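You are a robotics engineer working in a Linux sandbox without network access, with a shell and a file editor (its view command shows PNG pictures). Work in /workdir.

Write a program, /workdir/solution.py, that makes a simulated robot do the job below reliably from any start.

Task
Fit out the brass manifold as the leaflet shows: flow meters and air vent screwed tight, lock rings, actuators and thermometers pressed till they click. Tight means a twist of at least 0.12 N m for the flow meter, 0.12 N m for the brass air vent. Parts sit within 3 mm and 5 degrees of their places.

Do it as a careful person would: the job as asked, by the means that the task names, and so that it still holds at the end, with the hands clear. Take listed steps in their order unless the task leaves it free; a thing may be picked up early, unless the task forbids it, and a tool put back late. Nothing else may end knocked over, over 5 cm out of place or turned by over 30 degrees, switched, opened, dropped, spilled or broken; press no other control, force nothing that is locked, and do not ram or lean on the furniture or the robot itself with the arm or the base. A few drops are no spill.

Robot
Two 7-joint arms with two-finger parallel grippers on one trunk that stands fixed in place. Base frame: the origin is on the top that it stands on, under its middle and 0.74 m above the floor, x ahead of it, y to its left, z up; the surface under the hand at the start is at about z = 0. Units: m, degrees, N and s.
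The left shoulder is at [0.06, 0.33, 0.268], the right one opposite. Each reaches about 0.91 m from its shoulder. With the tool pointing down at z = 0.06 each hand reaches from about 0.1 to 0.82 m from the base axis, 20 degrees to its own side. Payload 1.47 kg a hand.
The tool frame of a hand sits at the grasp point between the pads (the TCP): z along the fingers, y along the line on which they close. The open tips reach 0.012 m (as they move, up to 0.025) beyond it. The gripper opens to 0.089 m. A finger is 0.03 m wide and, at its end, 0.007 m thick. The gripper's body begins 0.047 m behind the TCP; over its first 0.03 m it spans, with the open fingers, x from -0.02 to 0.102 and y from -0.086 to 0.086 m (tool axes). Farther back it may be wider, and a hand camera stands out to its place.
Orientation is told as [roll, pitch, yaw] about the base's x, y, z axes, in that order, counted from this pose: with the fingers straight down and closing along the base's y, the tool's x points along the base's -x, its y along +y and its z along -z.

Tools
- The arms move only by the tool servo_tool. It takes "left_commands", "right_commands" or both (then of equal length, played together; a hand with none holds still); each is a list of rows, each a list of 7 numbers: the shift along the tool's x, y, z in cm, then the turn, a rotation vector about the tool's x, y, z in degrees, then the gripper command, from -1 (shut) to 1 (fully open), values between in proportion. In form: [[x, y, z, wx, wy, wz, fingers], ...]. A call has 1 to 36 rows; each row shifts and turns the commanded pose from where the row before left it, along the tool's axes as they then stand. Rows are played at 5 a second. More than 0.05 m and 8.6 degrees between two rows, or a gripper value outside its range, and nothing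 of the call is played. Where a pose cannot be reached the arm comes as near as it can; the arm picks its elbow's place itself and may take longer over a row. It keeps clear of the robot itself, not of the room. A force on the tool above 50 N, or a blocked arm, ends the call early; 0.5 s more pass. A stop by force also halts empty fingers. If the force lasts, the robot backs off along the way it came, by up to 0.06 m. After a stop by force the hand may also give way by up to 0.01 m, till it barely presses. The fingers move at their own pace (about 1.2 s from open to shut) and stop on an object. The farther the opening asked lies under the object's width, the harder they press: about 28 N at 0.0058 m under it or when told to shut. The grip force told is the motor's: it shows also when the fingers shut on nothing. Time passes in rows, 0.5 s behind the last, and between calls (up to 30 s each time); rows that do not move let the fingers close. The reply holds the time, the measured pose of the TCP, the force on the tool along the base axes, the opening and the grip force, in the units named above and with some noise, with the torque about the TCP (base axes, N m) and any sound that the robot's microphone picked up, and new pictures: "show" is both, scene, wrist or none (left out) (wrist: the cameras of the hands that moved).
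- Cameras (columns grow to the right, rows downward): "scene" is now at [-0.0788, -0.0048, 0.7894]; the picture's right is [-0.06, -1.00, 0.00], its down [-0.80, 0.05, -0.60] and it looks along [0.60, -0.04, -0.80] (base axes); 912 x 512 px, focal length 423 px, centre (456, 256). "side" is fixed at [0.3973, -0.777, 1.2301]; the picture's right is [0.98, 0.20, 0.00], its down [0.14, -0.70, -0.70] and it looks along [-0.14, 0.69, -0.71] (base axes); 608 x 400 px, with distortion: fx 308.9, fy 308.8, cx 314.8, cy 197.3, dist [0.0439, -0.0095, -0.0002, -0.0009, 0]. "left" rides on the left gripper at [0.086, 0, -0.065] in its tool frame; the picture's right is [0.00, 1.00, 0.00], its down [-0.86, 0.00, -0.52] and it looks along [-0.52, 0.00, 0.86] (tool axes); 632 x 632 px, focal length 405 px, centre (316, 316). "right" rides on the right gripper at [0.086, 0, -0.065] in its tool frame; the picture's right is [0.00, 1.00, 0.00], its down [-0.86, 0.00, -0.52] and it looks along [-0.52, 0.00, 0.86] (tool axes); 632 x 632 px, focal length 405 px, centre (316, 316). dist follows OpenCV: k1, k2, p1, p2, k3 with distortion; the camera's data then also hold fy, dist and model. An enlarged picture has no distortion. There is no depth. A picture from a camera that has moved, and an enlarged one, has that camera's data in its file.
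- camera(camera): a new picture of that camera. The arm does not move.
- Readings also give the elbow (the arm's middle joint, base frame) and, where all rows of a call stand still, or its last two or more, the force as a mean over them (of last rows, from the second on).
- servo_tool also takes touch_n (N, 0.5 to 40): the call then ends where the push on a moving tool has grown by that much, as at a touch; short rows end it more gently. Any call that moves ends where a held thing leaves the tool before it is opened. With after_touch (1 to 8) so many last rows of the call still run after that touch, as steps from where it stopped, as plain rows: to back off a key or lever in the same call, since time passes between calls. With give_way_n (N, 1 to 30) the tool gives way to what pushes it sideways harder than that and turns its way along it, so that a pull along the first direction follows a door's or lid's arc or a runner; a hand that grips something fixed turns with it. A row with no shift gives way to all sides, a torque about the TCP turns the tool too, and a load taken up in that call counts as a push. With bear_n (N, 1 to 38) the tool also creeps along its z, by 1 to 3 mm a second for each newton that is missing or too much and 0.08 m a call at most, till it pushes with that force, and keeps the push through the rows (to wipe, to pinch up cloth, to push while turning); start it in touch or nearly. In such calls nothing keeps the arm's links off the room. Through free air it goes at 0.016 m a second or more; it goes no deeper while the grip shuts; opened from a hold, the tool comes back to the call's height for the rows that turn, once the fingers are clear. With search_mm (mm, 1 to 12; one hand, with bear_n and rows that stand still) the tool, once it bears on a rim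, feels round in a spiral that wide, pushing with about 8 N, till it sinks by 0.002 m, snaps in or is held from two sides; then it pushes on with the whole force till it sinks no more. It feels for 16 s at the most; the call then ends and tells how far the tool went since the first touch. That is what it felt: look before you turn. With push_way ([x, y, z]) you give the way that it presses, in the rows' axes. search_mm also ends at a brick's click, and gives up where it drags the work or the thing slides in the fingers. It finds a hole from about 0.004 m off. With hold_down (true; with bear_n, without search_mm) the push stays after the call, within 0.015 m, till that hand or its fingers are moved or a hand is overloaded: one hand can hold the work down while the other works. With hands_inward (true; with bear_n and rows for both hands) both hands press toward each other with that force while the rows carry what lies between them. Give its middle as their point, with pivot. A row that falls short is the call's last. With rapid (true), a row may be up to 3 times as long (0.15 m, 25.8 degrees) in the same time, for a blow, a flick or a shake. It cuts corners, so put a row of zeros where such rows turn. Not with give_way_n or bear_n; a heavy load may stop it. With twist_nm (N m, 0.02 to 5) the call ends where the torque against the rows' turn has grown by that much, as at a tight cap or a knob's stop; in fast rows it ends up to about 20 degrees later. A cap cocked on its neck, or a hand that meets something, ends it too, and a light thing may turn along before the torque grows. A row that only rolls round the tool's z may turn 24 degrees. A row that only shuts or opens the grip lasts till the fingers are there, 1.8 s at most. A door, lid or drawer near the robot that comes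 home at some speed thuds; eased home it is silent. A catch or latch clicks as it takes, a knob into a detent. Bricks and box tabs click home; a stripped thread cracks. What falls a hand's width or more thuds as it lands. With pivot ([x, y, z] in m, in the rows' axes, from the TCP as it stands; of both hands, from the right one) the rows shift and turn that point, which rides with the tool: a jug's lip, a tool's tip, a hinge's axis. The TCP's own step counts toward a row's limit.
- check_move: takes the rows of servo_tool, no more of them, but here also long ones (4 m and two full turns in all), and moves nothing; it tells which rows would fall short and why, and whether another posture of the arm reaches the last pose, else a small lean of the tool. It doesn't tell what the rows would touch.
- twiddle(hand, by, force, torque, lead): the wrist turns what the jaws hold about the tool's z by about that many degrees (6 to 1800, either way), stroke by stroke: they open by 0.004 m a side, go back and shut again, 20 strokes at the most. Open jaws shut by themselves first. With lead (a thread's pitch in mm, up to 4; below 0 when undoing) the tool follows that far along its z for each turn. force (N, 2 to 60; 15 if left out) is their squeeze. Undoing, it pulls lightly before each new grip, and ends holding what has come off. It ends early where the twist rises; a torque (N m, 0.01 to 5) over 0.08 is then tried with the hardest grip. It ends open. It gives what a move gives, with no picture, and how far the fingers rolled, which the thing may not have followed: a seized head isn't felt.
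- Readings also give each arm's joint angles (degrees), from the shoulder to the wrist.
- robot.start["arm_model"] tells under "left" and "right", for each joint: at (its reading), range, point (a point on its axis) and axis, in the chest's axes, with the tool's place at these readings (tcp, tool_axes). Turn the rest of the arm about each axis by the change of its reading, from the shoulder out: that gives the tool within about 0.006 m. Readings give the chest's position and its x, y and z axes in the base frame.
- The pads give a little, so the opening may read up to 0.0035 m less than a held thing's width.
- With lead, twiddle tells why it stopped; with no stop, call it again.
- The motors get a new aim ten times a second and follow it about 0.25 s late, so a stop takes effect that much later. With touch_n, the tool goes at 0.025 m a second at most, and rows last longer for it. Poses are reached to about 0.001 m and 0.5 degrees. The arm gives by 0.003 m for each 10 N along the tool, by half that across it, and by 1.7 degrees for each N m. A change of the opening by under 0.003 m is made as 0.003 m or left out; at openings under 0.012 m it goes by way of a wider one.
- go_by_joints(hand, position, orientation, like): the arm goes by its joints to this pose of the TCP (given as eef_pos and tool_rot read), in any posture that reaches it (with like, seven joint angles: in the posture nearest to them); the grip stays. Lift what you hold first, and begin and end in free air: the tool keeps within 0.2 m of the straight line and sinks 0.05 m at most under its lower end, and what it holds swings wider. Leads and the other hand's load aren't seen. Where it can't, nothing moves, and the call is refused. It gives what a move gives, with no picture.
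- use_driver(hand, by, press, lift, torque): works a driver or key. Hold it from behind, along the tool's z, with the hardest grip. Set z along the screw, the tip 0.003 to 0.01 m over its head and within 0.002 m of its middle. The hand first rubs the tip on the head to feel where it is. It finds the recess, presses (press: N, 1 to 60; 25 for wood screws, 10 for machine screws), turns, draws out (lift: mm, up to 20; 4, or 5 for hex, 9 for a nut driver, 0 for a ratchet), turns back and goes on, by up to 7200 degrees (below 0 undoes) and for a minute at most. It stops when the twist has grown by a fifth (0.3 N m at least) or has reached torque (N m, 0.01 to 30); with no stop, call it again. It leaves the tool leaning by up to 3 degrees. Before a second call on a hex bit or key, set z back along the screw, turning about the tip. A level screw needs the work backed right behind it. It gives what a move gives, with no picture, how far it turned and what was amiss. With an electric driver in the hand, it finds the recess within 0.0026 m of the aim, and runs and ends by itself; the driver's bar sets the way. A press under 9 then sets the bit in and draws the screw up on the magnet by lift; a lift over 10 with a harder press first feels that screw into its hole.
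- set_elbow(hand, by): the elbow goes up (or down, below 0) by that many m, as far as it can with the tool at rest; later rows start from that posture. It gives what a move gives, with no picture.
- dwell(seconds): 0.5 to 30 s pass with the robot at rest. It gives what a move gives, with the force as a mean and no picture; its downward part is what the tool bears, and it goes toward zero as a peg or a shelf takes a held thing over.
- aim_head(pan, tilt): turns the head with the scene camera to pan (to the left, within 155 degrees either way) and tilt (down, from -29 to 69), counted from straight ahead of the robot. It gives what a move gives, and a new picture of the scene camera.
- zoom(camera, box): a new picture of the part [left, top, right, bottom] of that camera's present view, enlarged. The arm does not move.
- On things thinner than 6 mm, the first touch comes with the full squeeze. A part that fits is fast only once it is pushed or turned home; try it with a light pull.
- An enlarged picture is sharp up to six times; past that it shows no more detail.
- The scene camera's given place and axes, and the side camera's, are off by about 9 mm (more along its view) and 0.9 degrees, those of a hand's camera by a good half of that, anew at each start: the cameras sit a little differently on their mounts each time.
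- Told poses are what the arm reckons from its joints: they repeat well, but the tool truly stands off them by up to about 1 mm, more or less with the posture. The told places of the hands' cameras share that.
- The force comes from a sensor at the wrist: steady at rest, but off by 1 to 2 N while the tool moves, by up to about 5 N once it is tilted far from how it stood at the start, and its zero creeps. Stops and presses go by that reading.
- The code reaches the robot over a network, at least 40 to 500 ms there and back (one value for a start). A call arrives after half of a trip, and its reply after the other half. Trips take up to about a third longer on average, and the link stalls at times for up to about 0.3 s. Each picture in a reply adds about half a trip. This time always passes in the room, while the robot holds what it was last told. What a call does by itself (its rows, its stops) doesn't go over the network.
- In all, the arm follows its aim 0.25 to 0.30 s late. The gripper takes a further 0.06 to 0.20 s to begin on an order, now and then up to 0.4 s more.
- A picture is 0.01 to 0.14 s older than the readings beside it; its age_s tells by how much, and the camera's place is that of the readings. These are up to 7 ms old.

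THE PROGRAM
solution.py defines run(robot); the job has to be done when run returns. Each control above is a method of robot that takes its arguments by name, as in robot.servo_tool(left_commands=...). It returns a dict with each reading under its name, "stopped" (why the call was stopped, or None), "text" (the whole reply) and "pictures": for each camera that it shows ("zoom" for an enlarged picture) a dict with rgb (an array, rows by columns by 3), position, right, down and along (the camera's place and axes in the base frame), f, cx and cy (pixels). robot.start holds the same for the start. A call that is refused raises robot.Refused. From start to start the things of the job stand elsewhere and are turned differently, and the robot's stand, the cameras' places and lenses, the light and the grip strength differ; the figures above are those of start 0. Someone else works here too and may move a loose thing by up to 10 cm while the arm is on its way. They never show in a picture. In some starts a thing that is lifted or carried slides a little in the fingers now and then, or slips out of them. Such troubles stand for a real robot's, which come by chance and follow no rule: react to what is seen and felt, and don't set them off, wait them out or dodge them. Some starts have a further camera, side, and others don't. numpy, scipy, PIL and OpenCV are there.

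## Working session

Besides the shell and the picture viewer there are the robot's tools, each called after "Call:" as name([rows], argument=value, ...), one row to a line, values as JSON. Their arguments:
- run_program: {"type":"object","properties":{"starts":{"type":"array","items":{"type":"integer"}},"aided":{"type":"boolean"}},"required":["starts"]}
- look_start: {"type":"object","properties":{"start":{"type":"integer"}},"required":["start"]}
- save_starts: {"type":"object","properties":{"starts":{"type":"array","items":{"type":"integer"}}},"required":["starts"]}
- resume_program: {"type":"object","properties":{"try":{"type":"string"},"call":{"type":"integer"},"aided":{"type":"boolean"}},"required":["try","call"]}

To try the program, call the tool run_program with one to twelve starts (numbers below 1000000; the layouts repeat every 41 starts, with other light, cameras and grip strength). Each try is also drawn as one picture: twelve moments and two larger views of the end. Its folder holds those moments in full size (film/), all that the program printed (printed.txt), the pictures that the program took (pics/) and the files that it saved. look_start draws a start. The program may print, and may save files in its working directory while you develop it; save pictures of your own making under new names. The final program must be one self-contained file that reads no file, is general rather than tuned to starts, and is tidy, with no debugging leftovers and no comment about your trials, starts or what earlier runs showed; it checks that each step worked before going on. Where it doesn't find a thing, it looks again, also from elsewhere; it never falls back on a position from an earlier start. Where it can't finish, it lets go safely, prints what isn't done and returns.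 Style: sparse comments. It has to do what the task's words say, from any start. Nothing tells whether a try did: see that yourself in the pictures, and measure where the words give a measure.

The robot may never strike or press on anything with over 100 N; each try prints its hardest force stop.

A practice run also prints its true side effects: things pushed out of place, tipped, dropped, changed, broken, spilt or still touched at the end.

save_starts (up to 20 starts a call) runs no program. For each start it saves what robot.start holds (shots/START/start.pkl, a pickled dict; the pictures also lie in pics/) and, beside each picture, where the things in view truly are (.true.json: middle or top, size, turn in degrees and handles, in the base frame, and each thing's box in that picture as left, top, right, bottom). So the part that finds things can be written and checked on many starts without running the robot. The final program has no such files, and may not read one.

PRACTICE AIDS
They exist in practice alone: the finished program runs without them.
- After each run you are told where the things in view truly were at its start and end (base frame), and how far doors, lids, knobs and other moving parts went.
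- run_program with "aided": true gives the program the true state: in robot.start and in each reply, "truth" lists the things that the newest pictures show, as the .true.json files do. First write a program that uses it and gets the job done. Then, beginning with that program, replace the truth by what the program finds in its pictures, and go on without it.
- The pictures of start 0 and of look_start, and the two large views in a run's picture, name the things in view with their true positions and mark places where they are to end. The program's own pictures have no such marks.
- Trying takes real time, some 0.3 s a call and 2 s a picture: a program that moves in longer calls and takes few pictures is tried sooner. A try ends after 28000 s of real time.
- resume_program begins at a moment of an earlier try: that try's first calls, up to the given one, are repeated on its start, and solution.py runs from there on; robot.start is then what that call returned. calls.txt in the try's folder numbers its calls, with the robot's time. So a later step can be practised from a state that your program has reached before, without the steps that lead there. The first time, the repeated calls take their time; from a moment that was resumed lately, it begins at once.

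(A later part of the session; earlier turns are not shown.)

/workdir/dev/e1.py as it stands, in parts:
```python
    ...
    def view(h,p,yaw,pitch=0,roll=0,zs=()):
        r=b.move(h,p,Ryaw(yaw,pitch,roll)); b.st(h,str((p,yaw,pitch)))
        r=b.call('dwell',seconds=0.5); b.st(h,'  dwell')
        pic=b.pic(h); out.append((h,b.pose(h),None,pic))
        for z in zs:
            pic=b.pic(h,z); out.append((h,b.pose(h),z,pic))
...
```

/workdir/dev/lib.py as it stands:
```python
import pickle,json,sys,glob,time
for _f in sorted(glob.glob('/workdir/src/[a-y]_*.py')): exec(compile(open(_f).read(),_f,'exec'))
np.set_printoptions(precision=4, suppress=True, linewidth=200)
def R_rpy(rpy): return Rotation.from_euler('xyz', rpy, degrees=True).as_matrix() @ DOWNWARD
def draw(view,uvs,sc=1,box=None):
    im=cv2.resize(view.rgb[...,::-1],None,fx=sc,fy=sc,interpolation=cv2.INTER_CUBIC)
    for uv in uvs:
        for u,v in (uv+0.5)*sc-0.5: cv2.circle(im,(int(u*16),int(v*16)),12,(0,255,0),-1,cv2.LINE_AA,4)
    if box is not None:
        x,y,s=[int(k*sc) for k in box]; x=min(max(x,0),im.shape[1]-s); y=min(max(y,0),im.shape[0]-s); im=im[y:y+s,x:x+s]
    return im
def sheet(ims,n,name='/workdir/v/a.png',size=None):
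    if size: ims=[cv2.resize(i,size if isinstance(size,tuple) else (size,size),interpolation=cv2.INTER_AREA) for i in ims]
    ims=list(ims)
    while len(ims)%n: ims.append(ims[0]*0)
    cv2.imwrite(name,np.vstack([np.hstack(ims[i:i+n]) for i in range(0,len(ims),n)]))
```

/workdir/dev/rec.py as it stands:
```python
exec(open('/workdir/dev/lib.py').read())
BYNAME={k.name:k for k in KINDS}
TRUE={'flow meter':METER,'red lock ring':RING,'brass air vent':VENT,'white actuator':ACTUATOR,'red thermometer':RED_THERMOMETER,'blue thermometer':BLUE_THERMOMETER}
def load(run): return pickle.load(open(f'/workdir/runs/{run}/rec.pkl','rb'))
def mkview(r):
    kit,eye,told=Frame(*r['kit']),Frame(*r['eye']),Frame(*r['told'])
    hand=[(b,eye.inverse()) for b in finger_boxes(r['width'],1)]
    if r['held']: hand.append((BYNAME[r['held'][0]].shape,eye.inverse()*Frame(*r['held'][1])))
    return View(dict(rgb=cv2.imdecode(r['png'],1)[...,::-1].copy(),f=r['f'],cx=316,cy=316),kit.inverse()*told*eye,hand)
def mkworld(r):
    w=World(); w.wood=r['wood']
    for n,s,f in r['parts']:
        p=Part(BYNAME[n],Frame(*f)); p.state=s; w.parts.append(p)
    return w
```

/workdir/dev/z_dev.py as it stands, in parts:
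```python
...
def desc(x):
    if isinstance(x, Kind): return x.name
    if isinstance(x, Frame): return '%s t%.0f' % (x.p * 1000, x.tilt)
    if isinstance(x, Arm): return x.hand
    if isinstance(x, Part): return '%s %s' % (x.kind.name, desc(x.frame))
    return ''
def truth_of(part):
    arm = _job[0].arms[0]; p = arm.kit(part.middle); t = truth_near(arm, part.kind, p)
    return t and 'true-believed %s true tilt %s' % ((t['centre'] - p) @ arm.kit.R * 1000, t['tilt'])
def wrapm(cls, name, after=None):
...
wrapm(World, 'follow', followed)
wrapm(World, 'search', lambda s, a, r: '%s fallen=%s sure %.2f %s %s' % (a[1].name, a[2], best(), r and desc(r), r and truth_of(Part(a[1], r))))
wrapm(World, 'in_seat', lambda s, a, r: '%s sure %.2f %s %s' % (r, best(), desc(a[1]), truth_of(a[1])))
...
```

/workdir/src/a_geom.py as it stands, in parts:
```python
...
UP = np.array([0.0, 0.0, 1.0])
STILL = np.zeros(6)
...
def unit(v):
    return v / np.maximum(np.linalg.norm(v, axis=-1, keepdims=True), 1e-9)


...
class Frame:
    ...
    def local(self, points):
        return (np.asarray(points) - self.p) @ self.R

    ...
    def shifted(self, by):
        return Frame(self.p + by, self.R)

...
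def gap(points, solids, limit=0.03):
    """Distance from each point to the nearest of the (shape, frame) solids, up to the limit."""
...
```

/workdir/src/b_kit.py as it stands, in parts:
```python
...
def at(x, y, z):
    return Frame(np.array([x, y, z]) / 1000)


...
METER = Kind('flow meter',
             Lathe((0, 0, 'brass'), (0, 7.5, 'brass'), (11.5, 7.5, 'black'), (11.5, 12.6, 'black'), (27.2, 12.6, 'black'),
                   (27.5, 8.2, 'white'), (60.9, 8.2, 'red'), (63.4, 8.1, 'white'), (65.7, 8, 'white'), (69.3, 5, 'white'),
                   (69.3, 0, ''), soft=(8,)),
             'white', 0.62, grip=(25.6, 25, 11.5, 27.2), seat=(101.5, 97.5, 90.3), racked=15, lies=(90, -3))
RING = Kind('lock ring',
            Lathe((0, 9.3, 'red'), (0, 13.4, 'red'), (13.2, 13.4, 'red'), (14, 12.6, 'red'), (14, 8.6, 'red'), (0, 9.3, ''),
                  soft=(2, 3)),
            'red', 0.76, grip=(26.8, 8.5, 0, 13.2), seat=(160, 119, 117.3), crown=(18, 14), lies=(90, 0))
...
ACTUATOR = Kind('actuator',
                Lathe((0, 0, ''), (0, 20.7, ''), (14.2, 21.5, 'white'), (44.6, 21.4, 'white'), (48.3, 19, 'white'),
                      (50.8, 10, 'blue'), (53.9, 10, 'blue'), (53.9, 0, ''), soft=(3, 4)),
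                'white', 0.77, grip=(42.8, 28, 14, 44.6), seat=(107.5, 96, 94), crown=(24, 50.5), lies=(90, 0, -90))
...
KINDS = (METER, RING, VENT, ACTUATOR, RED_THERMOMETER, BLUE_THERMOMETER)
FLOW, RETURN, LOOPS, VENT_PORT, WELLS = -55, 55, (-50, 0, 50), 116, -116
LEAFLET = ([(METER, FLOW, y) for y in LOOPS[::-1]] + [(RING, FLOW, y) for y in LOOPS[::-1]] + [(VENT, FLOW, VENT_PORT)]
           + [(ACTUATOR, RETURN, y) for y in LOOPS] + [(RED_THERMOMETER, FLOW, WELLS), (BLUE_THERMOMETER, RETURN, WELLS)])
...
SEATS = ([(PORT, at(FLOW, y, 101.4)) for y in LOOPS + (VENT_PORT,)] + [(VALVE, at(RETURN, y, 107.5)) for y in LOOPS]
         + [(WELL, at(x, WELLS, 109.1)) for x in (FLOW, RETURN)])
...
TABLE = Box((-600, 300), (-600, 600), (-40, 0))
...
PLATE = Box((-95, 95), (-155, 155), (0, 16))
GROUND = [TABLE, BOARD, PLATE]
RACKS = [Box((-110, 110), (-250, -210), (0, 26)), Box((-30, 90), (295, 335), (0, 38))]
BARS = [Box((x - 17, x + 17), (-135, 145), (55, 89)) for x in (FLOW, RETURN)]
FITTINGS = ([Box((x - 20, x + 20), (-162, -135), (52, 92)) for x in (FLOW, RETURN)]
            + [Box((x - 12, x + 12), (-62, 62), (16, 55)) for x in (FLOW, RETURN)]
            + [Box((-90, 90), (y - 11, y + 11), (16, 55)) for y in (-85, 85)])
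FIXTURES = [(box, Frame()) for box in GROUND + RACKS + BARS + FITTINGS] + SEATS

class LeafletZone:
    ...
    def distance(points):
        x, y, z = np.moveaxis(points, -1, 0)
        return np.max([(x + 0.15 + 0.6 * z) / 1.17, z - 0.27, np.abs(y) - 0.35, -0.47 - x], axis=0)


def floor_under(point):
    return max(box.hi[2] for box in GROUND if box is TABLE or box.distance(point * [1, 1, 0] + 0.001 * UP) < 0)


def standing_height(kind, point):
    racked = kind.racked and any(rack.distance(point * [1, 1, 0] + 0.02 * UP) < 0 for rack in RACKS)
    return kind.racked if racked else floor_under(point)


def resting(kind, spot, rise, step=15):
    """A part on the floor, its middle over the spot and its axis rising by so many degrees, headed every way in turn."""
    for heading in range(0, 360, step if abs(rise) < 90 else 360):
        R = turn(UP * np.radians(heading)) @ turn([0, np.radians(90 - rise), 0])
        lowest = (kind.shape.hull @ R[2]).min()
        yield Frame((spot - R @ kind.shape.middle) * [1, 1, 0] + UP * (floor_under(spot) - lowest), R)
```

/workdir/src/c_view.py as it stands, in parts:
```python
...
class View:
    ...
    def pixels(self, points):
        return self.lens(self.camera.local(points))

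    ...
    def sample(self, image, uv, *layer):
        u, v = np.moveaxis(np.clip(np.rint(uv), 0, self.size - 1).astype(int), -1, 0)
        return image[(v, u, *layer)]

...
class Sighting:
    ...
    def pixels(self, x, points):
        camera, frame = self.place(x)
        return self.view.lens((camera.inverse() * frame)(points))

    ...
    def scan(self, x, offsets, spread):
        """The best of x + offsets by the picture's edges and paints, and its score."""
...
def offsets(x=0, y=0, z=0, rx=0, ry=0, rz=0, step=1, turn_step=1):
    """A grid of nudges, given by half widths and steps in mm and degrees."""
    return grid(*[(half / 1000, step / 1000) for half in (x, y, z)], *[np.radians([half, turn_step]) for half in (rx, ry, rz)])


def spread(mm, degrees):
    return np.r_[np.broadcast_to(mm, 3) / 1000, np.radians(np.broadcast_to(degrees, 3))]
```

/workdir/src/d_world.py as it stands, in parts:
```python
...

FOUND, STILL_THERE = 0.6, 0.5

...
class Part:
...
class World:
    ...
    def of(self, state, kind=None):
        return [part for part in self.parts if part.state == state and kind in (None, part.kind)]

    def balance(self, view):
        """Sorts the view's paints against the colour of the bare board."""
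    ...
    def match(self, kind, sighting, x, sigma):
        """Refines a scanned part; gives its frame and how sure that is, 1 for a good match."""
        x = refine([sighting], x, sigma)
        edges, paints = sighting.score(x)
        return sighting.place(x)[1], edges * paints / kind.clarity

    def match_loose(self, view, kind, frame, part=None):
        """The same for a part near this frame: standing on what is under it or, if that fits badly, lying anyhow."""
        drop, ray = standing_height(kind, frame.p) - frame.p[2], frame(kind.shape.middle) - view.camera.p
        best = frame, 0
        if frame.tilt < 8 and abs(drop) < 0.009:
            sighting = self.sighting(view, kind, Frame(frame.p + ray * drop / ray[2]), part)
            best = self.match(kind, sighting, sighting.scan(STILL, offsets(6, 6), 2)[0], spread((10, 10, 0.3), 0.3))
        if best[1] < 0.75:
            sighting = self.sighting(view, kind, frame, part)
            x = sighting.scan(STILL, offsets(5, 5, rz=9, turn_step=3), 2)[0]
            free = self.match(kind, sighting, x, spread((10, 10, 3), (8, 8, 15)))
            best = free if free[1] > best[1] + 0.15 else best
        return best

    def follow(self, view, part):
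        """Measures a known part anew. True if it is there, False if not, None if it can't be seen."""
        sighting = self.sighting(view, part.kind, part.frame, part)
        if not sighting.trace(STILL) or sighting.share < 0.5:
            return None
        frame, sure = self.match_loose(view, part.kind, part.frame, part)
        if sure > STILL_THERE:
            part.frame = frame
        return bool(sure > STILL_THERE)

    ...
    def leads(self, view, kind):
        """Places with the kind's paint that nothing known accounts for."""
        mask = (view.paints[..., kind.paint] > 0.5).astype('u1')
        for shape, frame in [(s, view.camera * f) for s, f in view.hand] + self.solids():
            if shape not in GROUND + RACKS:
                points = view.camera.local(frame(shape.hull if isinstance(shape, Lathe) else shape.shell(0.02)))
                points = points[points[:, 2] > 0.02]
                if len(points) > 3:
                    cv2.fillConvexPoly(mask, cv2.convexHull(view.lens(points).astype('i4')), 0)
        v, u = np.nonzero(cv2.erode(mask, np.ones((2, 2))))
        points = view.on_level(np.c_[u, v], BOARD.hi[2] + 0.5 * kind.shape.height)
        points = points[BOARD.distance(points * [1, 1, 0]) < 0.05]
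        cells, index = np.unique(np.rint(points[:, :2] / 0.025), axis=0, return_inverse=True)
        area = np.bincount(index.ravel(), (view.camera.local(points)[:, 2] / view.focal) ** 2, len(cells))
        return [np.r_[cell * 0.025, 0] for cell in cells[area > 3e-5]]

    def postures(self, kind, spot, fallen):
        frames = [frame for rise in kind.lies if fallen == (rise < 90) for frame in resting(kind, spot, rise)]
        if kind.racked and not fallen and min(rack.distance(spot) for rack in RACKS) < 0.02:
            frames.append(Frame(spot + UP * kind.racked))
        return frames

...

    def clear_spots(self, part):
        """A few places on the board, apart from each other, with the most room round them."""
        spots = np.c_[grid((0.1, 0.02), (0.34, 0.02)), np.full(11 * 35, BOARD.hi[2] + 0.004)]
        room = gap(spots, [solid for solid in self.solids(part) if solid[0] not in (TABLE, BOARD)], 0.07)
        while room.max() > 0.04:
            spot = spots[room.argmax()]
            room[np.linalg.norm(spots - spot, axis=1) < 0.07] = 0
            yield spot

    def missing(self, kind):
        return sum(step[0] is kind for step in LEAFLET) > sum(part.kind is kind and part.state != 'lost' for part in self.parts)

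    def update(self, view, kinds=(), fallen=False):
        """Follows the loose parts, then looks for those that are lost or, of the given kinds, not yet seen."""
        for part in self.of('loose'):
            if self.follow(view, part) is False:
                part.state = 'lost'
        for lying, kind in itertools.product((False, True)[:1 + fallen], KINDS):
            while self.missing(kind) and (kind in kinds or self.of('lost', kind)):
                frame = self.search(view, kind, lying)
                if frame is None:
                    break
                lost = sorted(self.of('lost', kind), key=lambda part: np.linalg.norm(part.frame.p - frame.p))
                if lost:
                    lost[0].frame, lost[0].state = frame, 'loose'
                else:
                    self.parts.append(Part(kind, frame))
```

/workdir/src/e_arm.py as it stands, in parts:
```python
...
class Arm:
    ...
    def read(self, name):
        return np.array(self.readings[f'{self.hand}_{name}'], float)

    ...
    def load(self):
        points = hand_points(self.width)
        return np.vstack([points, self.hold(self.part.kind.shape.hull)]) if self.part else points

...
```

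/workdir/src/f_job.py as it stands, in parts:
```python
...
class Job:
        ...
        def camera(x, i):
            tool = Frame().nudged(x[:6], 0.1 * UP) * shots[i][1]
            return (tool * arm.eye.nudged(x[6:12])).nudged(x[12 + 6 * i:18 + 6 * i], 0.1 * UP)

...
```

```bash
cd /workdir && cat dev/p1.py dev/p2.py; ls shots | tr '\n' ' '; python3 - <<'E'
import json,glob,numpy as np
out=[]
for d in sorted(glob.glob('shots/*')):
    T={}
    for f in glob.glob(d+'/pics/*.true.json'):
        J=json.load(open(f)); J=J if isinstance(J,list) else J.get('things',J)
        for t in J: T[t['name']]=t
    if 'manifold leaflet' in T and 'manifold kit board' in T:
        L,B=T['manifold leaflet'],T['manifold kit board']
        if not out: print(L); print(B)
        out.append((d,L,B))
for d,L,B in out:
    k=[x for x in B if 'turn' in x or 'yaw' in x][0]
    a=np.radians(B[k]-90); R=np.array([[np.cos(a),-np.sin(a)],[np.sin(a),np.cos(a)]])
    c=(np.array(L['centre'][:2])-B['centre'][:2])@R; b=np.radians(L[k]-B[k]); s=L['size']
    ends=[c+np.array([[np.cos(b),-np.sin(b)],[np.sin(b),np.cos(b)]])@[s[1]/2,y*s[0]/2] for y in (-1,1)]
    print(d[6:],np.round(np.array(ends)*1000).astype(int).ravel().tolist(),end='; ')
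E
```

```text
exec(open('/workdir/dev/lib.py').read())
class Rb: pass
rb=Rb(); rb.start=pickle.load(open('/workdir/shots/0/start.pkl','rb'))
HOME=[(METER,x,-230,15) for x in(-30,30,90)]+[(RING,x,-305,12) for x in(-50,15,80)]+[(VENT,-90,-230,15)]+[(ACTUATOR,x,225,12) for x in(-75,5,85)]+[(RED_THERMOMETER,70,315,20),(BLUE_THERMOMETER,-10,315,20)]
KITS=(Frame([.47,0,0]),Frame([.57,0,0]),Frame([.67,0,0]),Frame([.474,.262,0],turn(UP*np.pi/4)))
def sw(arm,t): return np.degrees(wrap(bearing(np.cross(t.R[:, 1], -UP)) - bearing(t.p - arm.shoulder)))
def gdesc(k,g):
    lean=np.degrees(np.arctan2(g.R[2,0],-g.R[2,2])); v=g.local(k.pinch*UP)
    return 'lean %.0f depth %.0f side %.0f'%(lean,1000*(reach_of_tips(k.width)-v[2]),-1000*v[0])
def setup(kit):
    j=Job(rb)
    for a in j.arms: a.kit=kit
    j.world.parts=[Part(k,at(*p)) for k,*p in HOME]
    return j
if __name__=='__main__':
  for kit in KITS:
    j=setup(kit); print(kit.p)
    for part,(k,x,y) in zip(j.world.parts,LEAFLET):
        t=time.time(); seat=at(x,y,1000*k.rest); r=j.take_for(part,seat,j.takes(part,seat))
        if r:
            s=r[0].stance(seat,r[1],k.width+.006,part)
            if k.screwed: fin=[a.hand for a in j.arms if a.stance(seat,grasp_at(k.pinch,k.width,0,0.006),k.width+.012,part)]
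            else: fin=next(((l,a.hand) for l in (0,12,24,34,45) for a in j.arms if a.stance(seat,grasp_at(k.crown[1]+.004,k.crown[0],l,0,0.014*(l>0)),k.crown[0]+.008,part)),None)
            print('  ',k.name,r[0].hand,gdesc(k,r[1]),round(r[2]-k.width,3),'swing %.0f %.0f'%(sw(r[0],r[3]),sw(r[0],s)),'%.1fs'%(time.time()-t),fin)
        else: print('  ',k.name,None,time.time()-t)
        part.frame=at(x,y,1000*k.home); part.state='fast'
exec(open('/workdir/dev/p1.py').read().split("if __name__")[0])
rng=np.random.default_rng(int(sys.argv[1])); t0=time.time()
while time.time()-t0<float(sys.argv[2]):
    ki=rng.choice(4,p=[.4,.3,.2,.1]); j=setup(KITS[ki]); n=rng.integers(12)
    for part,(k,x,y) in list(zip(j.world.parts,LEAFLET))[:n]: part.frame=at(x,y,1000*k.home); part.state='fast'
    part=j.world.parts[n]; k,x,y=LEAFLET[n]; seat=at(x,y,1000*k.rest); home=part.frame.p
    rise=rng.choice([r for r in k.lies if r<90])
    for _ in range(100):
        spot=home+np.r_[rng.normal(0,0.04,2),0]; F=list(resting(k,spot,rise,5)); f=F[rng.integers(len(F))]
        if gap(f(k.shape.hull),j.world.solids(part)).min()>-0.0005 and BOARD.distance(spot*[1,1,0]+0.005*UP)<0: break
    part.frame=f; t=time.time()
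    r=j.take_for(part,seat,j.takes(part,seat)); t1=time.time()-t
    head='kit%d %2d %-10s rise %3d at %s head %4.0f'%(ki,n,k.name[:10],rise,(spot[:2]*1000).round(),np.degrees(bearing(f.axis)))
    if r: print(head,'DIRECT',r[0].hand,gdesc(k,r[1]),'%.0fs'%t1,flush=True); continue
    r=j.plan_relay(part,seat)
    if r: print(head,'RELAY',r[0][0].hand,gdesc(k,r[0][1]),'to tilt %.0f'%r[1].tilt,(r[1].p*1000).round(),'%.0fs %.0fs'%(t1,time.time()-t),flush=True)
    else: print(head,'NONE takes',len(list(j.takes(part,seat))),'%.0fs'%(time.time()-t),flush=True)
0 1 10 11 12 13 14 15 16 18 19 2 20 21 22 23 24 25 26 27 28 29 3 30 31 32 33 34 35 36 37 38 39 4 40 41 5 58 6 63 7 73 76 8 9 99 {'name': 'manifold leaflet', 'centre': [0.177, 0.005, 0.133], 'size': [0.42, 0.193, 0.265], 'yaw': 84.0, 'tilt': 0, 'foot_top_z': [0.0, 0.265], 'box': [0, 0, 438, 103]}
{'name': 'manifold kit board', 'centre': [0.47, 0.0, 0.019], 'size': [0.76, 0.28, 0.038], 'yaw': 90.0, 'tilt': 0, 'foot_top_z': [0.0, 0.038], 'box': [0, 144, 580, 388]}
0 [-219, -214, -175, 204]; 1 [-253, -258, -202, 159]; 10 [-249, -183, -190, 233]; 11 [-260, -276, -194, 139]; 12 [-176, -139, -263, 271]; 13 [-156, -266, -156, 154]; 14 [-162, -222, -206, 196]; 15 [-183, -130, -256, 284]; 16 [-264, -213, -170, 196]; 18 [-263, -191, -190, 223]; 19 [-215, -299, -179, 120]; 2 [-186, -183, -259, 231]; 20 [-200, -192, -222, 228]; 21 [-223, -328, -172, 89]; 23 [-170, -145, -293, 257]; 25 [-254, -310, -160, 99]; 26 [-190, -185, -226, 234]; 27 [-173, -227, -180, 193]; 28 [-185, -200, -156, 219]; 29 [-171, -129, -272, 278]; 3 [-200, -260, -156, 158]; 30 [-172, -170, -238, 245]; 32 [-274, -308, -172, 100]; 33 [-203, -189, -188, 231]; 34 [-189, -174, -276, 236]; 36 [-217, -186, -166, 231]; 37 [-170, -74, -229, 342]; 38 [-227, -144, -205, 276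]; 39 [-272, -206, -192, 207]; 4 [-230, -210, -171, 206]; 40 [-263, -268, -183, 145]; 41 [-219, -214, -175, 204]; 5 [-162, -126, -162, 294]; 6 [-159, -273, -181, 147]; 7 [-204, -216, -189, 204]; 73 [-274, -308, -172, 100]; 8 [-169, -140, -263, 269]; 9 [-219, -184, -219, 236]; 
```

```bash
cd /workdir && awk '$1>=130 && $1<=345' runs/012_start22/log.txt | grep -v "servo\|VIEW\|align\|search.*None" | cut -c1-190 | head -24; echo; awk '$1>=1184 && $1<=1216' runs/012_start22/log.txt | grep -v "servo\|VIEW\|align\|search.*None" | cut -c1-190; echo;  awk '$1>=293 && $1<=332' runs/012_start32/log.txt | grep -v "servo\|VIEW\|align\|search.*None" | cut -c1-190
```

```text
 134.6 DROPPED flow meter from [-55.  50. 125.] to [-53.  26. 125.] tilt 0
 134.6 SETBACK deliberate drop
 134.6 == fit flow meter [-55.   50.   97.5] t0
 149.4 == in_seat 1.1s False sure 0.27 flow meter [-55.   50.1 125.2] t0 true-believed [  2.1 -23.8 -35.2] true tilt 0
 149.4 == follow 0.1s True actuator [  4.9 225.1  12. ] t0 sure 0.57 true-believed [-0.1 -0.7 -0.3] true tilt 0
 178.6 == in_seat 1.2s False sure 0.21 flow meter [-55.   50.1 125.2] t0 true-believed [  2.2 -23.9 -35.2] true tilt 0
 209.9 == in_seat 0.3s False sure 0.00 flow meter [-55.   50.1 125.2] t0 true-believed [  2.2 -23.9 -35.2] true tilt 0
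 244.2 == in_seat 0.3s False sure 0.00 flow meter [-55.   50.1 125.2] t0 true-believed [  2.2 -23.9 -35.2] true tilt 0
 270.9 == in_seat 1.1s False sure 0.26 flow meter [-55.   50.1 125.2] t0 true-believed [  2.1 -23.5 -35.1] true tilt 0
 295.2 == in_seat 1.1s False sure 0.23 flow meter [-55.   50.1 125.2] t0 true-believed [  2.  -23.6 -35.3] true tilt 0
 295.2 == search 1.7s flow meter fallen=False sure 0.77 [-79.8  21.5  16. ] t0 true-believed [26.7  5.  73.9] true tilt 0
 295.2 == pick flow meter [  30.  -229.4   15. ] t0 right [ 0.   0.  43.9] t180  [  30.  -229.4   58.9] t180 lean 0 depth 6 side -0 open 40

1186.2 DROPPED air vent from [ -91. -229.  175.] to [ -93. -230.   47.] tilt 0
1186.2 SETBACK deliberate drop
1186.2 == fit air vent [-55.  116.   95.5] t0
1193.0 == in_seat 0.4s False sure 0.00 air vent [ -90.8 -229.4  174.8] t0 true-believed [  -0.5   -0.7 -159.8] true tilt 0
1193.0 == search 0.5s air vent fallen=False sure 0.93 [ -88.  -228.3    7.8] t4 true-believed [-1.2 -1.   7.3] true tilt 0
1193.0 == pick air vent [ -88.  -228.3    7.8] t4 right [ 3.5  0.  50.8] t169  [ -94.8 -230.1   58.2] t165 lean 11 depth 6 side 0 open 52
1215.1 SETBACK the air vent is no longer where it was
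1215.1 == fit air vent [-55.  116.   95.5] t0
1215.1 == pick air vent [ -91.6 -230.1   14.9] t0 right [ 3.5  0.  50.8] t169  [ -95.1 -230.7   65.7] t169 lean 11 depth 6 side 0 open 52

 293.5 == in_seat 1.2s False sure 0.20 flow meter [-13.8 -62.9 174.1] t1 true-believed [-41.3 113.5 -83.6] true tilt 0
 293.5 == follow 0.1s True flow meter [  -8.  -184.2   24.1] t93 sure 0.82 true-believed [-0.1  1.8  2.8] true tilt 91
 293.5 == search 24.6s flow meter fallen=True sure 0.84 [  37.2 -154.3   28.5] t91 true-believed [-1.2 -2.6  1. ] true tilt 80
 293.5 == pick flow meter [  37.2 -154.3   28.5] t91 left [19.9  0.  34.7] t124  [  19.8 -184.7   47.8] t145 lean 56 depth 3 side -3 open 40
 331.3 == follow 0.0s True flow meter [  -8.1 -182.3   24.5] t90 sure 0.99 true-believed [ 0.  -0.3  0.6] true tilt 91
 331.3 == follow 0.0s True flow meter [  37.8 -157.8   23.3] t81 sure 1.02 true-believed [ 0.2 -0.9  0.4] true tilt 80
 331.3 SETBACK the flow meter is no longer where it was
 331.3 == fit flow meter [-55.    0.   97.5] t0
 331.3 == plan_relay 0.6s none
 331.3 == plan_relay 1.0s none
 331.3 SETBACK no flow meter is to be found that a hand can take
 331.3 == fit flow meter [-55.    0.   97.5] t0
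 331.3 == plan_relay 0.6s none
 331.3 == plan_relay 1.0s none
 331.3 SETBACK no flow meter is to be found that a hand can take
 331.3 == fit flow meter [-55.    0.   97.5] t0
 331.3 == plan_relay 0.7s none
 331.3 == plan_relay 1.0s none
 331.3 SETBACK no flow meter is to be found that a hand can take
 331.3 RESULT flow meter False
 331.3 == fit flow meter [-55.  -50.   97.5] t0
 331.3 == plan_relay 0.9s none
 331.3 SETBACK no flow meter is to be found that a hand can take
 331.3 == fit flow meter [-55.  -50.   97.5] t0
 331.3 == plan_relay 1.0s none
 331.3 SETBACK no flow meter is to be found that a hand can take
 331.3 == fit flow meter [-55.  -50.   97.5] t0
 331.3 == plan_relay 1.0s none
 331.3 SETBACK no flow meter is to be found that a hand can take
 331.3 == fit flow meter [-55.  -50.   97.5] t0
 331.3 == plan_relay 0.9s none
 331.3 SETBACK no flow meter is to be found that a hand can take
 331.3 == fit flow meter [-55.  -50.   97.5] t0
 331.3 == plan_relay 0.9s none
 331.3 SETBACK no flow meter is to be found that a hand can take
 331.3 RESULT flow meter False
 331.3 == fit lock ring [-55.  50. 119.] t0
 331.3 == pick lock ring [ -49.2 -304.4   12. ] t0 left [ 0.   0.  27.3] t180  [ -49.2 -304.4   39.3] t180 lean 0 depth 6 side -0 open 41
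```

View /workdir/runs/012_start22/film.png

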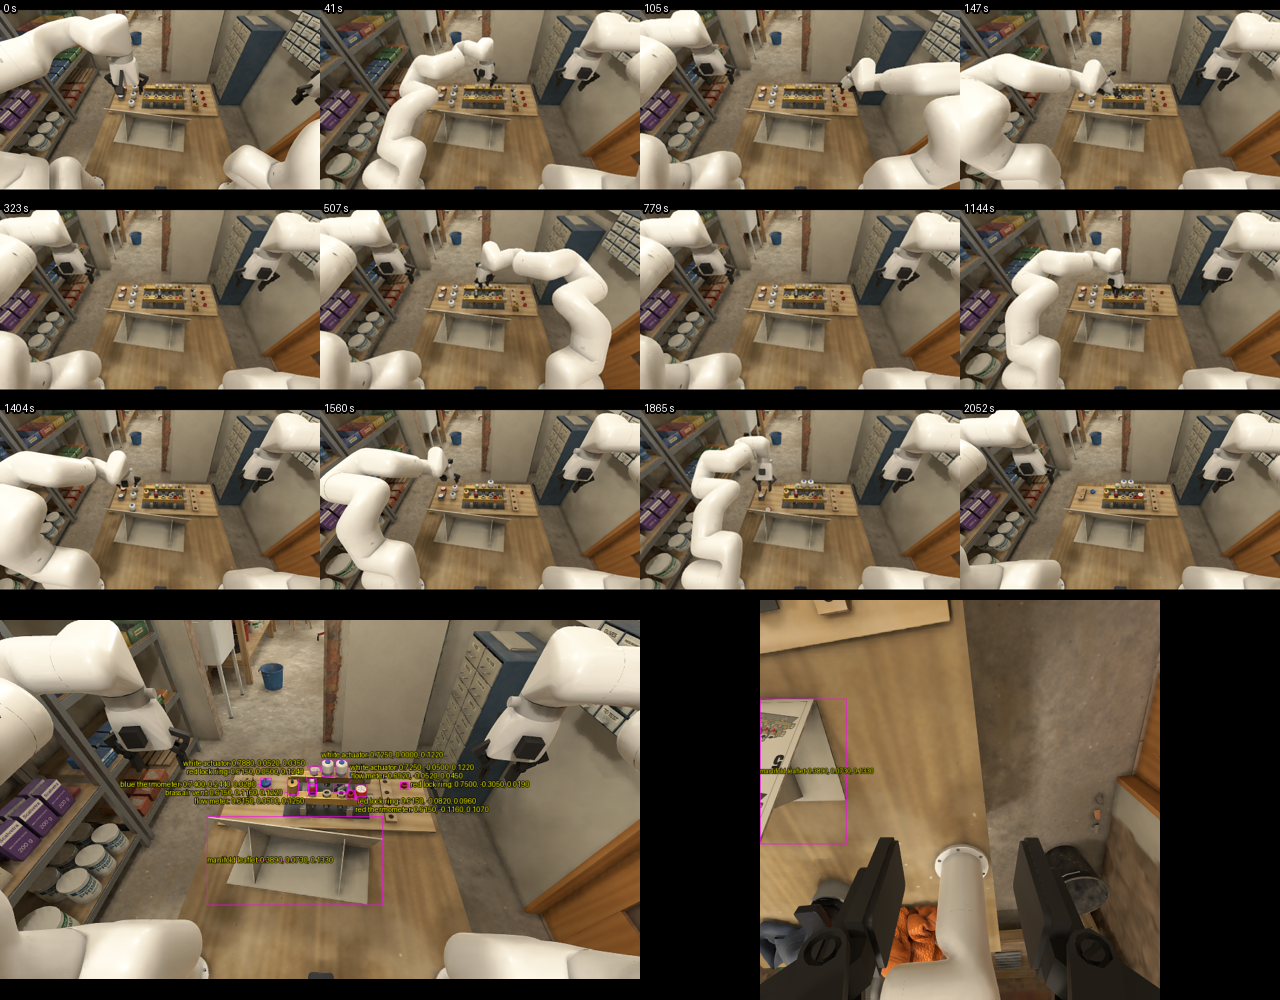

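```bash
cd /workdir && cp -r src src_v2 && python3 - <<'E'
def sub(f,a,b):
    s=open(f).read(); assert s.count(a)==1,(f,a,s.count(a)); open(f,'w').write(s.replace(a,b))
def cut(f,a,b,new):
    s=open(f).read(); i=s.index(a); j=s.index(b,i) if b else len(s); open(f,'w').write(s[:i]+new+s[j:])
sub('src/b_kit.py',"BARS = [","FLOORS = [(box, Frame()) for box in GROUND + RACKS]\nBARS = [")
sub('src/b_kit.py',"FIXTURES = [(box, Frame()) for box in GROUND + RACKS + BARS + FITTINGS] + SEATS","FIXTURES = FLOORS + [(box, Frame()) for box in BARS + FITTINGS] + SEATS")
cut('src/b_kit.py','def floor_under','def resting','''def floor_under(point):
    return max(box.hi[2] for box, _ in FLOORS if box is TABLE or box.distance(point * [1, 1, 0] + 0.001 * UP) < 0)


def perches(kind):
    """Where on the manifold a part may stand after a fall."""
    flats = [at(x, y, 89.5) for x in (FLOW, RETURN) for y in (-85, -25, 25, 85)]
    return flats + [at(x, y, 1000 * kind.rest) for other, x, y in LEAFLET if other is kind]


def footings(kind, point):
    """Heights at which a part's foot may stand over this point."""
    heights = {floor_under(point)} | {perch.p[2] for perch in perches(kind) if np.abs(perch.p - point)[:2].max() < 0.02}
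    return heights | {kind.racked} if kind.racked and floor_under(point) > PLATE.hi[2] else heights


def grounded(kind, frame, way):
    """The part slid a little to or fro along the way, till it just touches the floor."""
    shifts = np.outer(np.arange(0.015, -0.015, -0.0005), unit(way))
    free = gap(frame(kind.shape.hull[::2]) + shifts[:, None], FLOORS).min(1) > -0.0003
    return frame if free[0] else frame.shifted(shifts[free.argmax() or -1])


''')
cut('src/d_world.py','    def match_loose','    def follow','''    def match_loose(self, view, kind, frame, part=None):
        """The same for a part near this frame: standing upright or, if that fits badly, lying or leaning anyhow."""
        ray, best = frame(kind.shape.middle) - view.camera.p, (frame, 0)
        for drop in sorted((z - frame.p[2] for z in footings(kind, frame.p)), key=abs):
            if frame.tilt < 8 and abs(drop) < 0.016 and best[1] < CLEAR:
                sighting = self.sighting(view, kind, Frame(frame.p + ray * drop / ray[2]), part)
                fit = self.match(kind, sighting, sighting.scan(STILL, offsets(6, 6), 2)[0], spread((10, 10, 0.3), 0.3))
                best = fit if fit[1] > best[1] else best
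        if best[1] < CLEAR:
            sighting = self.sighting(view, kind, frame, part)
            x = sighting.scan(STILL, offsets(4, 4, 0, 10, 10, 10, step=2, turn_step=5), 2)[0]
            frame = grounded(kind, self.match(kind, sighting, x, spread((10, 10, 3), (10, 10, 15)))[0], ray)
            fit = self.match(kind, self.sighting(view, kind, frame, part), STILL, spread((3, 3, 0.5), (2, 2, 5)))
            best = fit if fit[1] > best[1] + 0.15 else best
        return best

''')
sub('src/d_world.py','FOUND, STILL_THERE = 0.6, 0.5','CLEAR, FOUND, STILL_THERE = 0.8, 0.6, 0.5\nLEANING = (20, -20, 45, -45, 65)')
cut('src/d_world.py','    def postures','    def clear_spots','''    def postures(self, view, kind, rises):
        """Frames at which the picture's paints allow a part of the kind with its axis at one of these rises."""
        points, normals, paints = (column[kind.shape.surface[2] >= 0][::7] for column in kind.shape.surface)
        spots, shifts = self.leads(view, kind), offsets(20, 20, step=5)[:, None, :3]
        frames = [frame for spot in spots for rise in rises if rise < 90 for frame in resting(kind, spot, rise)]
        if 90 in rises:
            frames += [Frame(spot + z * UP) for spot in spots for z in footings(kind, spot) if z < 0.05] + perches(kind)
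        for frame in frames:
            facing = np.sum(normals * (frame.local(view.camera.p) - points), 1) > 0
            if view.sample(view.paints, view.pixels(frame(points[facing]) + shifts), paints[facing]).mean(1).max() > 0.3:
                yield frame

    def vacant(self, kind, frame):
        solids = [solid for solid in self.solids() if solid not in FLOORS]
        twins = [other for shape, other in solids if shape is kind.shape and np.linalg.norm(other.p - frame.p) < 0.01]
        return not twins and np.mean(gap(frame(kind.shape.hull), solids) < -0.003) < 0.15

    def search(self, view, kind, rises):
        """The frame at which a part of the kind that isn't yet known shows best, and how sure that is."""
        sightings = [self.sighting(view, kind, frame) for frame in self.postures(view, kind, rises)]
        tries = [(*sighting.scan(STILL, offsets(20, 20, step=2.5), 3), sighting) for sighting in sightings]
        frames = [sighting.place(x)[1] for x, score, sighting in sorted(tries, key=lambda t: -t[1]) if score and sighting.share > 0.5]
        frames = itertools.islice((frame for frame in frames if self.vacant(kind, frame)), 10)
        fits = [self.match_loose(view, kind, frame) for frame in frames]
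        return max((fit for fit in fits if self.vacant(kind, fit[0])), key=lambda fit: fit[1], default=(None, 0))

''')
cut('src/d_world.py','    def update',None,'''    def update(self, view, kinds=(), fallen=False):
        """Follows the loose parts, then looks for those that are lost or, of the given kinds, not yet seen."""
        for part in self.of('loose'):
            if self.follow(view, part) is False:
                part.state = 'lost'
        for kind in KINDS:
            while self.missing(kind) and (kind in kinds or self.of('lost', kind)):
                frame, sure = self.search(view, kind, (90,))
                for rises in (set(kind.lies) - {90}, LEANING) if fallen else ():
                    if sure < CLEAR:
                        frame, sure = max((frame, sure), self.search(view, kind, rises), key=lambda fit: fit[1])
                if sure < FOUND:
                    break
                lost = sorted(self.of('lost', kind), key=lambda part: np.linalg.norm(part.frame.p - frame.p))
                if lost:
                    lost[0].frame, lost[0].state = frame, 'loose'
                else:
                    self.parts.append(Part(kind, frame))
''')
sub('src/d_world.py','if shape not in GROUND + RACKS:','if shape not in GROUND + RACKS + BARS * (kind is RING):')
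sub('src/d_world.py','if shape not in GROUND + RACKS + BARS * (kind is RING):','if shape not in GROUND + RACKS:')
sub('dev/z_dev.py',"wrapm(World, 'search', lambda s, a, r: '%s fallen=%s sure %.2f %s %s' % (a[1].name, a[2], best(), r and desc(r), r and truth_of(Part(a[1], r))))",
"wrapm(World, 'search', lambda s, a, r: '%s rises=%s sure %.2f %s %s' % (a[1].name, list(a[2]), r[1] + 0 * best(), r[0] and desc(r[0]), r[0] and truth_of(Part(a[1], r[0]))) if r[1] > 0.45 else None)")
E
cat > dev/s1.py <<'E'
# replay the search for dropped parts on recorded views
exec(open('/workdir/dev/rec.py').read())
NAME={v.name:k for k,v in TRUE.items()}
for run in sys.argv[1:]:
    R=load(run); done=set()
    for i,r in enumerate(R):
        if 'find' not in r['who']: continue
        w=mkworld(r); lost=w.of('lost')
        if not lost: continue
        p=lost[-1]; key=(p.kind.name,tuple(p.frame.p.round(3)))
        if key in done: continue
        K=Frame(*r['kit'])
        T=[(K.local(np.array(t['centre'])),t['tilt']) for t in r['truth'] if t['name']==NAME[p.kind.name]]
        T=[t for t in T if all(np.linalg.norm(t[0]-q.middle)>0.012 for q in w.parts if q.kind is p.kind and q is not p)]
        v=mkview(r); w.balance(v); w.missing=lambda k: p.state=='lost' and k is p.kind
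        S=[]; _s=w.search
        def s(*a):
            x=_s(*a); S.append(round(x[1],2)); return x
        w.search=s
        t=time.time(); w.update(v,[p.kind],True); t=time.time()-t
        txt='%s v%d %s %s %.0fs '%(run[4:],i,p.kind.name,S,t)
        if p.state=='loose':
            e=min(T,key=lambda t:np.linalg.norm(t[0]-p.middle)) if T else None
            print(txt,'FOUND',(p.middle*1000).round(),'t%.0f'%p.frame.tilt,'err',e and ((e[0]-p.middle)*1000).round(1),e and e[1],flush=True); done.add(key)
        else: print(txt,'-',[((c*1000).round().tolist(),tl) for c,tl in T],flush=True)
E
export OMP_NUM_THREADS=1; (timeout 560 python3 dev/s1.py 012_start0 012_start22 > /tmp/s1a.txt 2>&1 & timeout 560 python3 dev/s1.py 012_start10 012_start32 > /tmp/s1b.txt 2>&1; wait); cat /tmp/s1a.txt /tmp/s1b.txt | cut -c1-150
```

```text
start0 v14 flow meter [np.float64(0.55), np.float64(0.9)] 19s  FOUND [ 3. 48. 28.] t96 err [ 0.5 -0.1  0.4] 97
start0 v23 flow meter [np.float64(0.37), np.float64(1.0)] 23s  FOUND [  10. -126.   29.] t98 err [ 0.3 -0.3 -0.3] 97
start0 v27 lock ring [np.float64(0.28), np.float64(1.07)] 1s  FOUND [  18. -195.   25.] t90 err [-0.6  0.4  1.1] 90
start0 v37 air vent [np.float64(0.37), np.float64(1.29)] 8s  FOUND [-158.  -58.   19.] t85 err [-0.1 -0.5 -0.7] 87
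start0 v41 actuator [np.float64(0.93), np.float64(0.52), np.float64(1.0)] 26s  FOUND [ 22. 190.  34.] t89 err [-0.7 -0.1 -0.5] 91
/workdir/src/d_world.py:155: RuntimeWarning: Mean of empty slice.
  if view.sample(view.paints, view.pixels(frame(points[facing]) + shifts), paints[facing]).mean(1).max() > 0.3:
numpy/_core/_methods.py:136: RuntimeWarning: invalid va
  ret = um.true_divide(
start0 v50 actuator [np.float64(0.27), np.float64(1.01)] 28s  FOUND [ 39. 191.  33.] t89 err [-0.7  0.7 -0.7] 91
start0 v60 actuator [np.float64(1.16)] 2s  FOUND [ 55.  50. 123.] t0 err [-0.   0.4 -0.5] 0
start0 v66 red thermometer [np.float64(1.06)] 1s  FOUND [ 70. 316.  36.] t0 err [-0.3 -0.  -0.5] 0
start0 v75 blue thermometer [np.float64(0.32), np.float64(0.9)] 4s  FOUND [  6. 117.  29.] t48 err [ 0.1  0.1 -0.6] 48
start22 v14 flow meter [np.float64(1.03)] 2s  FOUND [-53.  27. 124.] t0 err [ 0.3 -0.1  0.3] 0
start22 v28 flow meter [np.float64(0.58), np.float64(1.13), np.float64(0.58), np.float64(0.46), np.float64(0.99)] 145s  FOUND [ 21. -51.  47.] t42 err
start22 v37 lock ring [np.float64(1.07)] 0s  FOUND [-55. -81.  97.] t0 err [-0.9 -0.5 -0.6] 0
start22 v58 air vent [np.float64(0.76), np.float64(0.28), np.float64(0.69)] 11s  FOUND [ -92. -230.   46.] t0 err [-1.1 -0.5  0.3] 0
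start10 v14 flow meter [np.float64(0.49), np.float64(0.88)] 16s  FOUND [ -58. -202.   32.] t75 err [ 0.6 -0.5  0.2] 71
start10 v25 flow meter [np.float64(0.49), np.float64(0.86)] 17s  FOUND [ -58. -202.   32.] t76 err [0.7 0.1 0.2] 72
start10 v29 flow meter [np.float64(0.34), np.float64(1.1)] 29s  FOUND [  16. -177.   24.] t95 err [ 1.1 -0.3  0.8] 97
start10 v39 flow meter [np.float64(0.42), np.float64(1.01)] 20s  FOUND [ -13. -185.   24.] t95 err [0.7 0.1 0.6] 97
start10 v43 lock ring [np.float64(0.93)] 0s  FOUND [ -52. -228.   33.] t0 err [ 1.1 -0.   0.3] 0
start10 v52 lock ring [np.float64(0.59), np.float64(0.62), np.float64(1.02)] 6s  FOUND [  79. -263.   26.] t34 err [ 1.1  0.7 -0.1] 141
start10 v57 air vent [np.float64(0.25), np.float64(0.91)] 4s  FOUND [ -91. -269.   34.] t101 err [ 0.4 -0.1 -0.7] 100
/workdir/src/d_world.py:155: RuntimeWarning: Mean of empty slice.
  if view.sample(view.paints, view.pixels(frame(points[facing]) + shifts), paints[facing]).mean(1).max() > 0.3:
numpy/_core/_methods.py:136: RuntimeWarning: invalid va
  ret = um.true_divide(
start10 v69 actuator [np.float64(0.26), np.float64(0.9)] 23s  FOUND [ 6. 46. 37.] t88 err [ 0.7  0.3 -0.3] 91
start10 v78 actuator [np.float64(0.31), np.float64(0.57), np.float64(0.69)] 122s  FOUND [-215.  139.   25.] t107 err [ 628.3 -179.5 -744.3] 91
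start10 v86 red thermometer [np.float64(0.17), np.float64(0.86)] 3s  FOUND [ 54. 252.  25.] t48 err [-0.5 -0.6 -0.2] 48
start10 v95 blue thermometer [np.float64(0.16), np.float64(0.84)] 4s  FOUND [ -8. 134.  33.] t177 err [-0.5 -1.1 -0.9] 180
start32 v15 flow meter [np.float64(0.41), np.float64(1.17)] 19s  FOUND [ -37. -164.   24.] t90 err [-0.2  0.1  0.9] 91
start32 v24 flow meter [np.float64(0.26), np.float64(1.21)] 23s  FOUND [  19. -187.   29.] t79 err [ 0.5 -0.4  0.2] 80
start32 v29 lock ring [np.float64(0.97)] 0s  FOUND [ -47. -296.   19.] t0 err [ 0.2  0.3 -0.2] 180
start32 v39 air vent [np.float64(0.53), np.float64(1.01)] 6s  FOUND [-134.  -27.   30.] t88 err [-0.1 -0.1  0.3] 88
start32 v43 actuator [np.float64(0.26), np.float64(1.01)] 20s  FOUND [-165.  163.   22.] t90 err [0.2 1.1 0.1] 91
start32 v52 actuator [np.float64(0.33), np.float64(0.55), np.float64(0.64)] 126s  FOUND [-203.   48.   29.] t137 err [ 770.7  771.5 -747.1] 91
start32 v59 red thermometer [np.float64(1.04)] 1s  FOUND [ 71. 316.  36.] t0 err [-0.2  0.5  0.4] 0
start32 v68 blue thermometer [np.float64(1.08)] 0s  FOUND [-10. 316.  36.] t0 err [-0.2  0.2  0.4] 0
```

```bash
cd /workdir && cat > dev/s2.py <<'E'
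exec(open('/workdir/dev/rec.py').read())
ims=[]
for run,i,kind in (('012_start0',14,METER),('012_start10',78,ACTUATOR),('012_start32',43,ACTUATOR)):
    r=load(run)[i]; w=mkworld(r); v=mkview(r); w.balance(v)
    t=time.time(); L=w.leads(v,kind); P=list(w.postures(v,kind,set(kind.lies)-{90})); t1=time.time()-t
    print(len(L),len(P),t1)
    m=(v.paints[...,kind.paint]*255).astype('u1')
    im=np.dstack([m]*3)
    for s in L:
        u,vv=v.pixels(s+UP*(0.012+kind.shape.height/2)); cv2.circle(im,(int(u),int(vv)),4,(0,0,255),-1)
    ims+= [v.rgb[...,::-1],im]
sheet(ims[::2]+ims[1::2],3,size=420)
E
OMP_NUM_THREADS=1 python3 dev/s2.py 2>&1 | grep -v Warn
```

```text
  if view.sample(view.paints, view.pixels(frame(points[facing]) + shifts), paints[facing]).mean(1).max() > 0.3:
  ret = um.true_divide(
52 1055 0.27710390090942383
60 1443 0.34349870681762695
53 1303 0.2957155704498291
```

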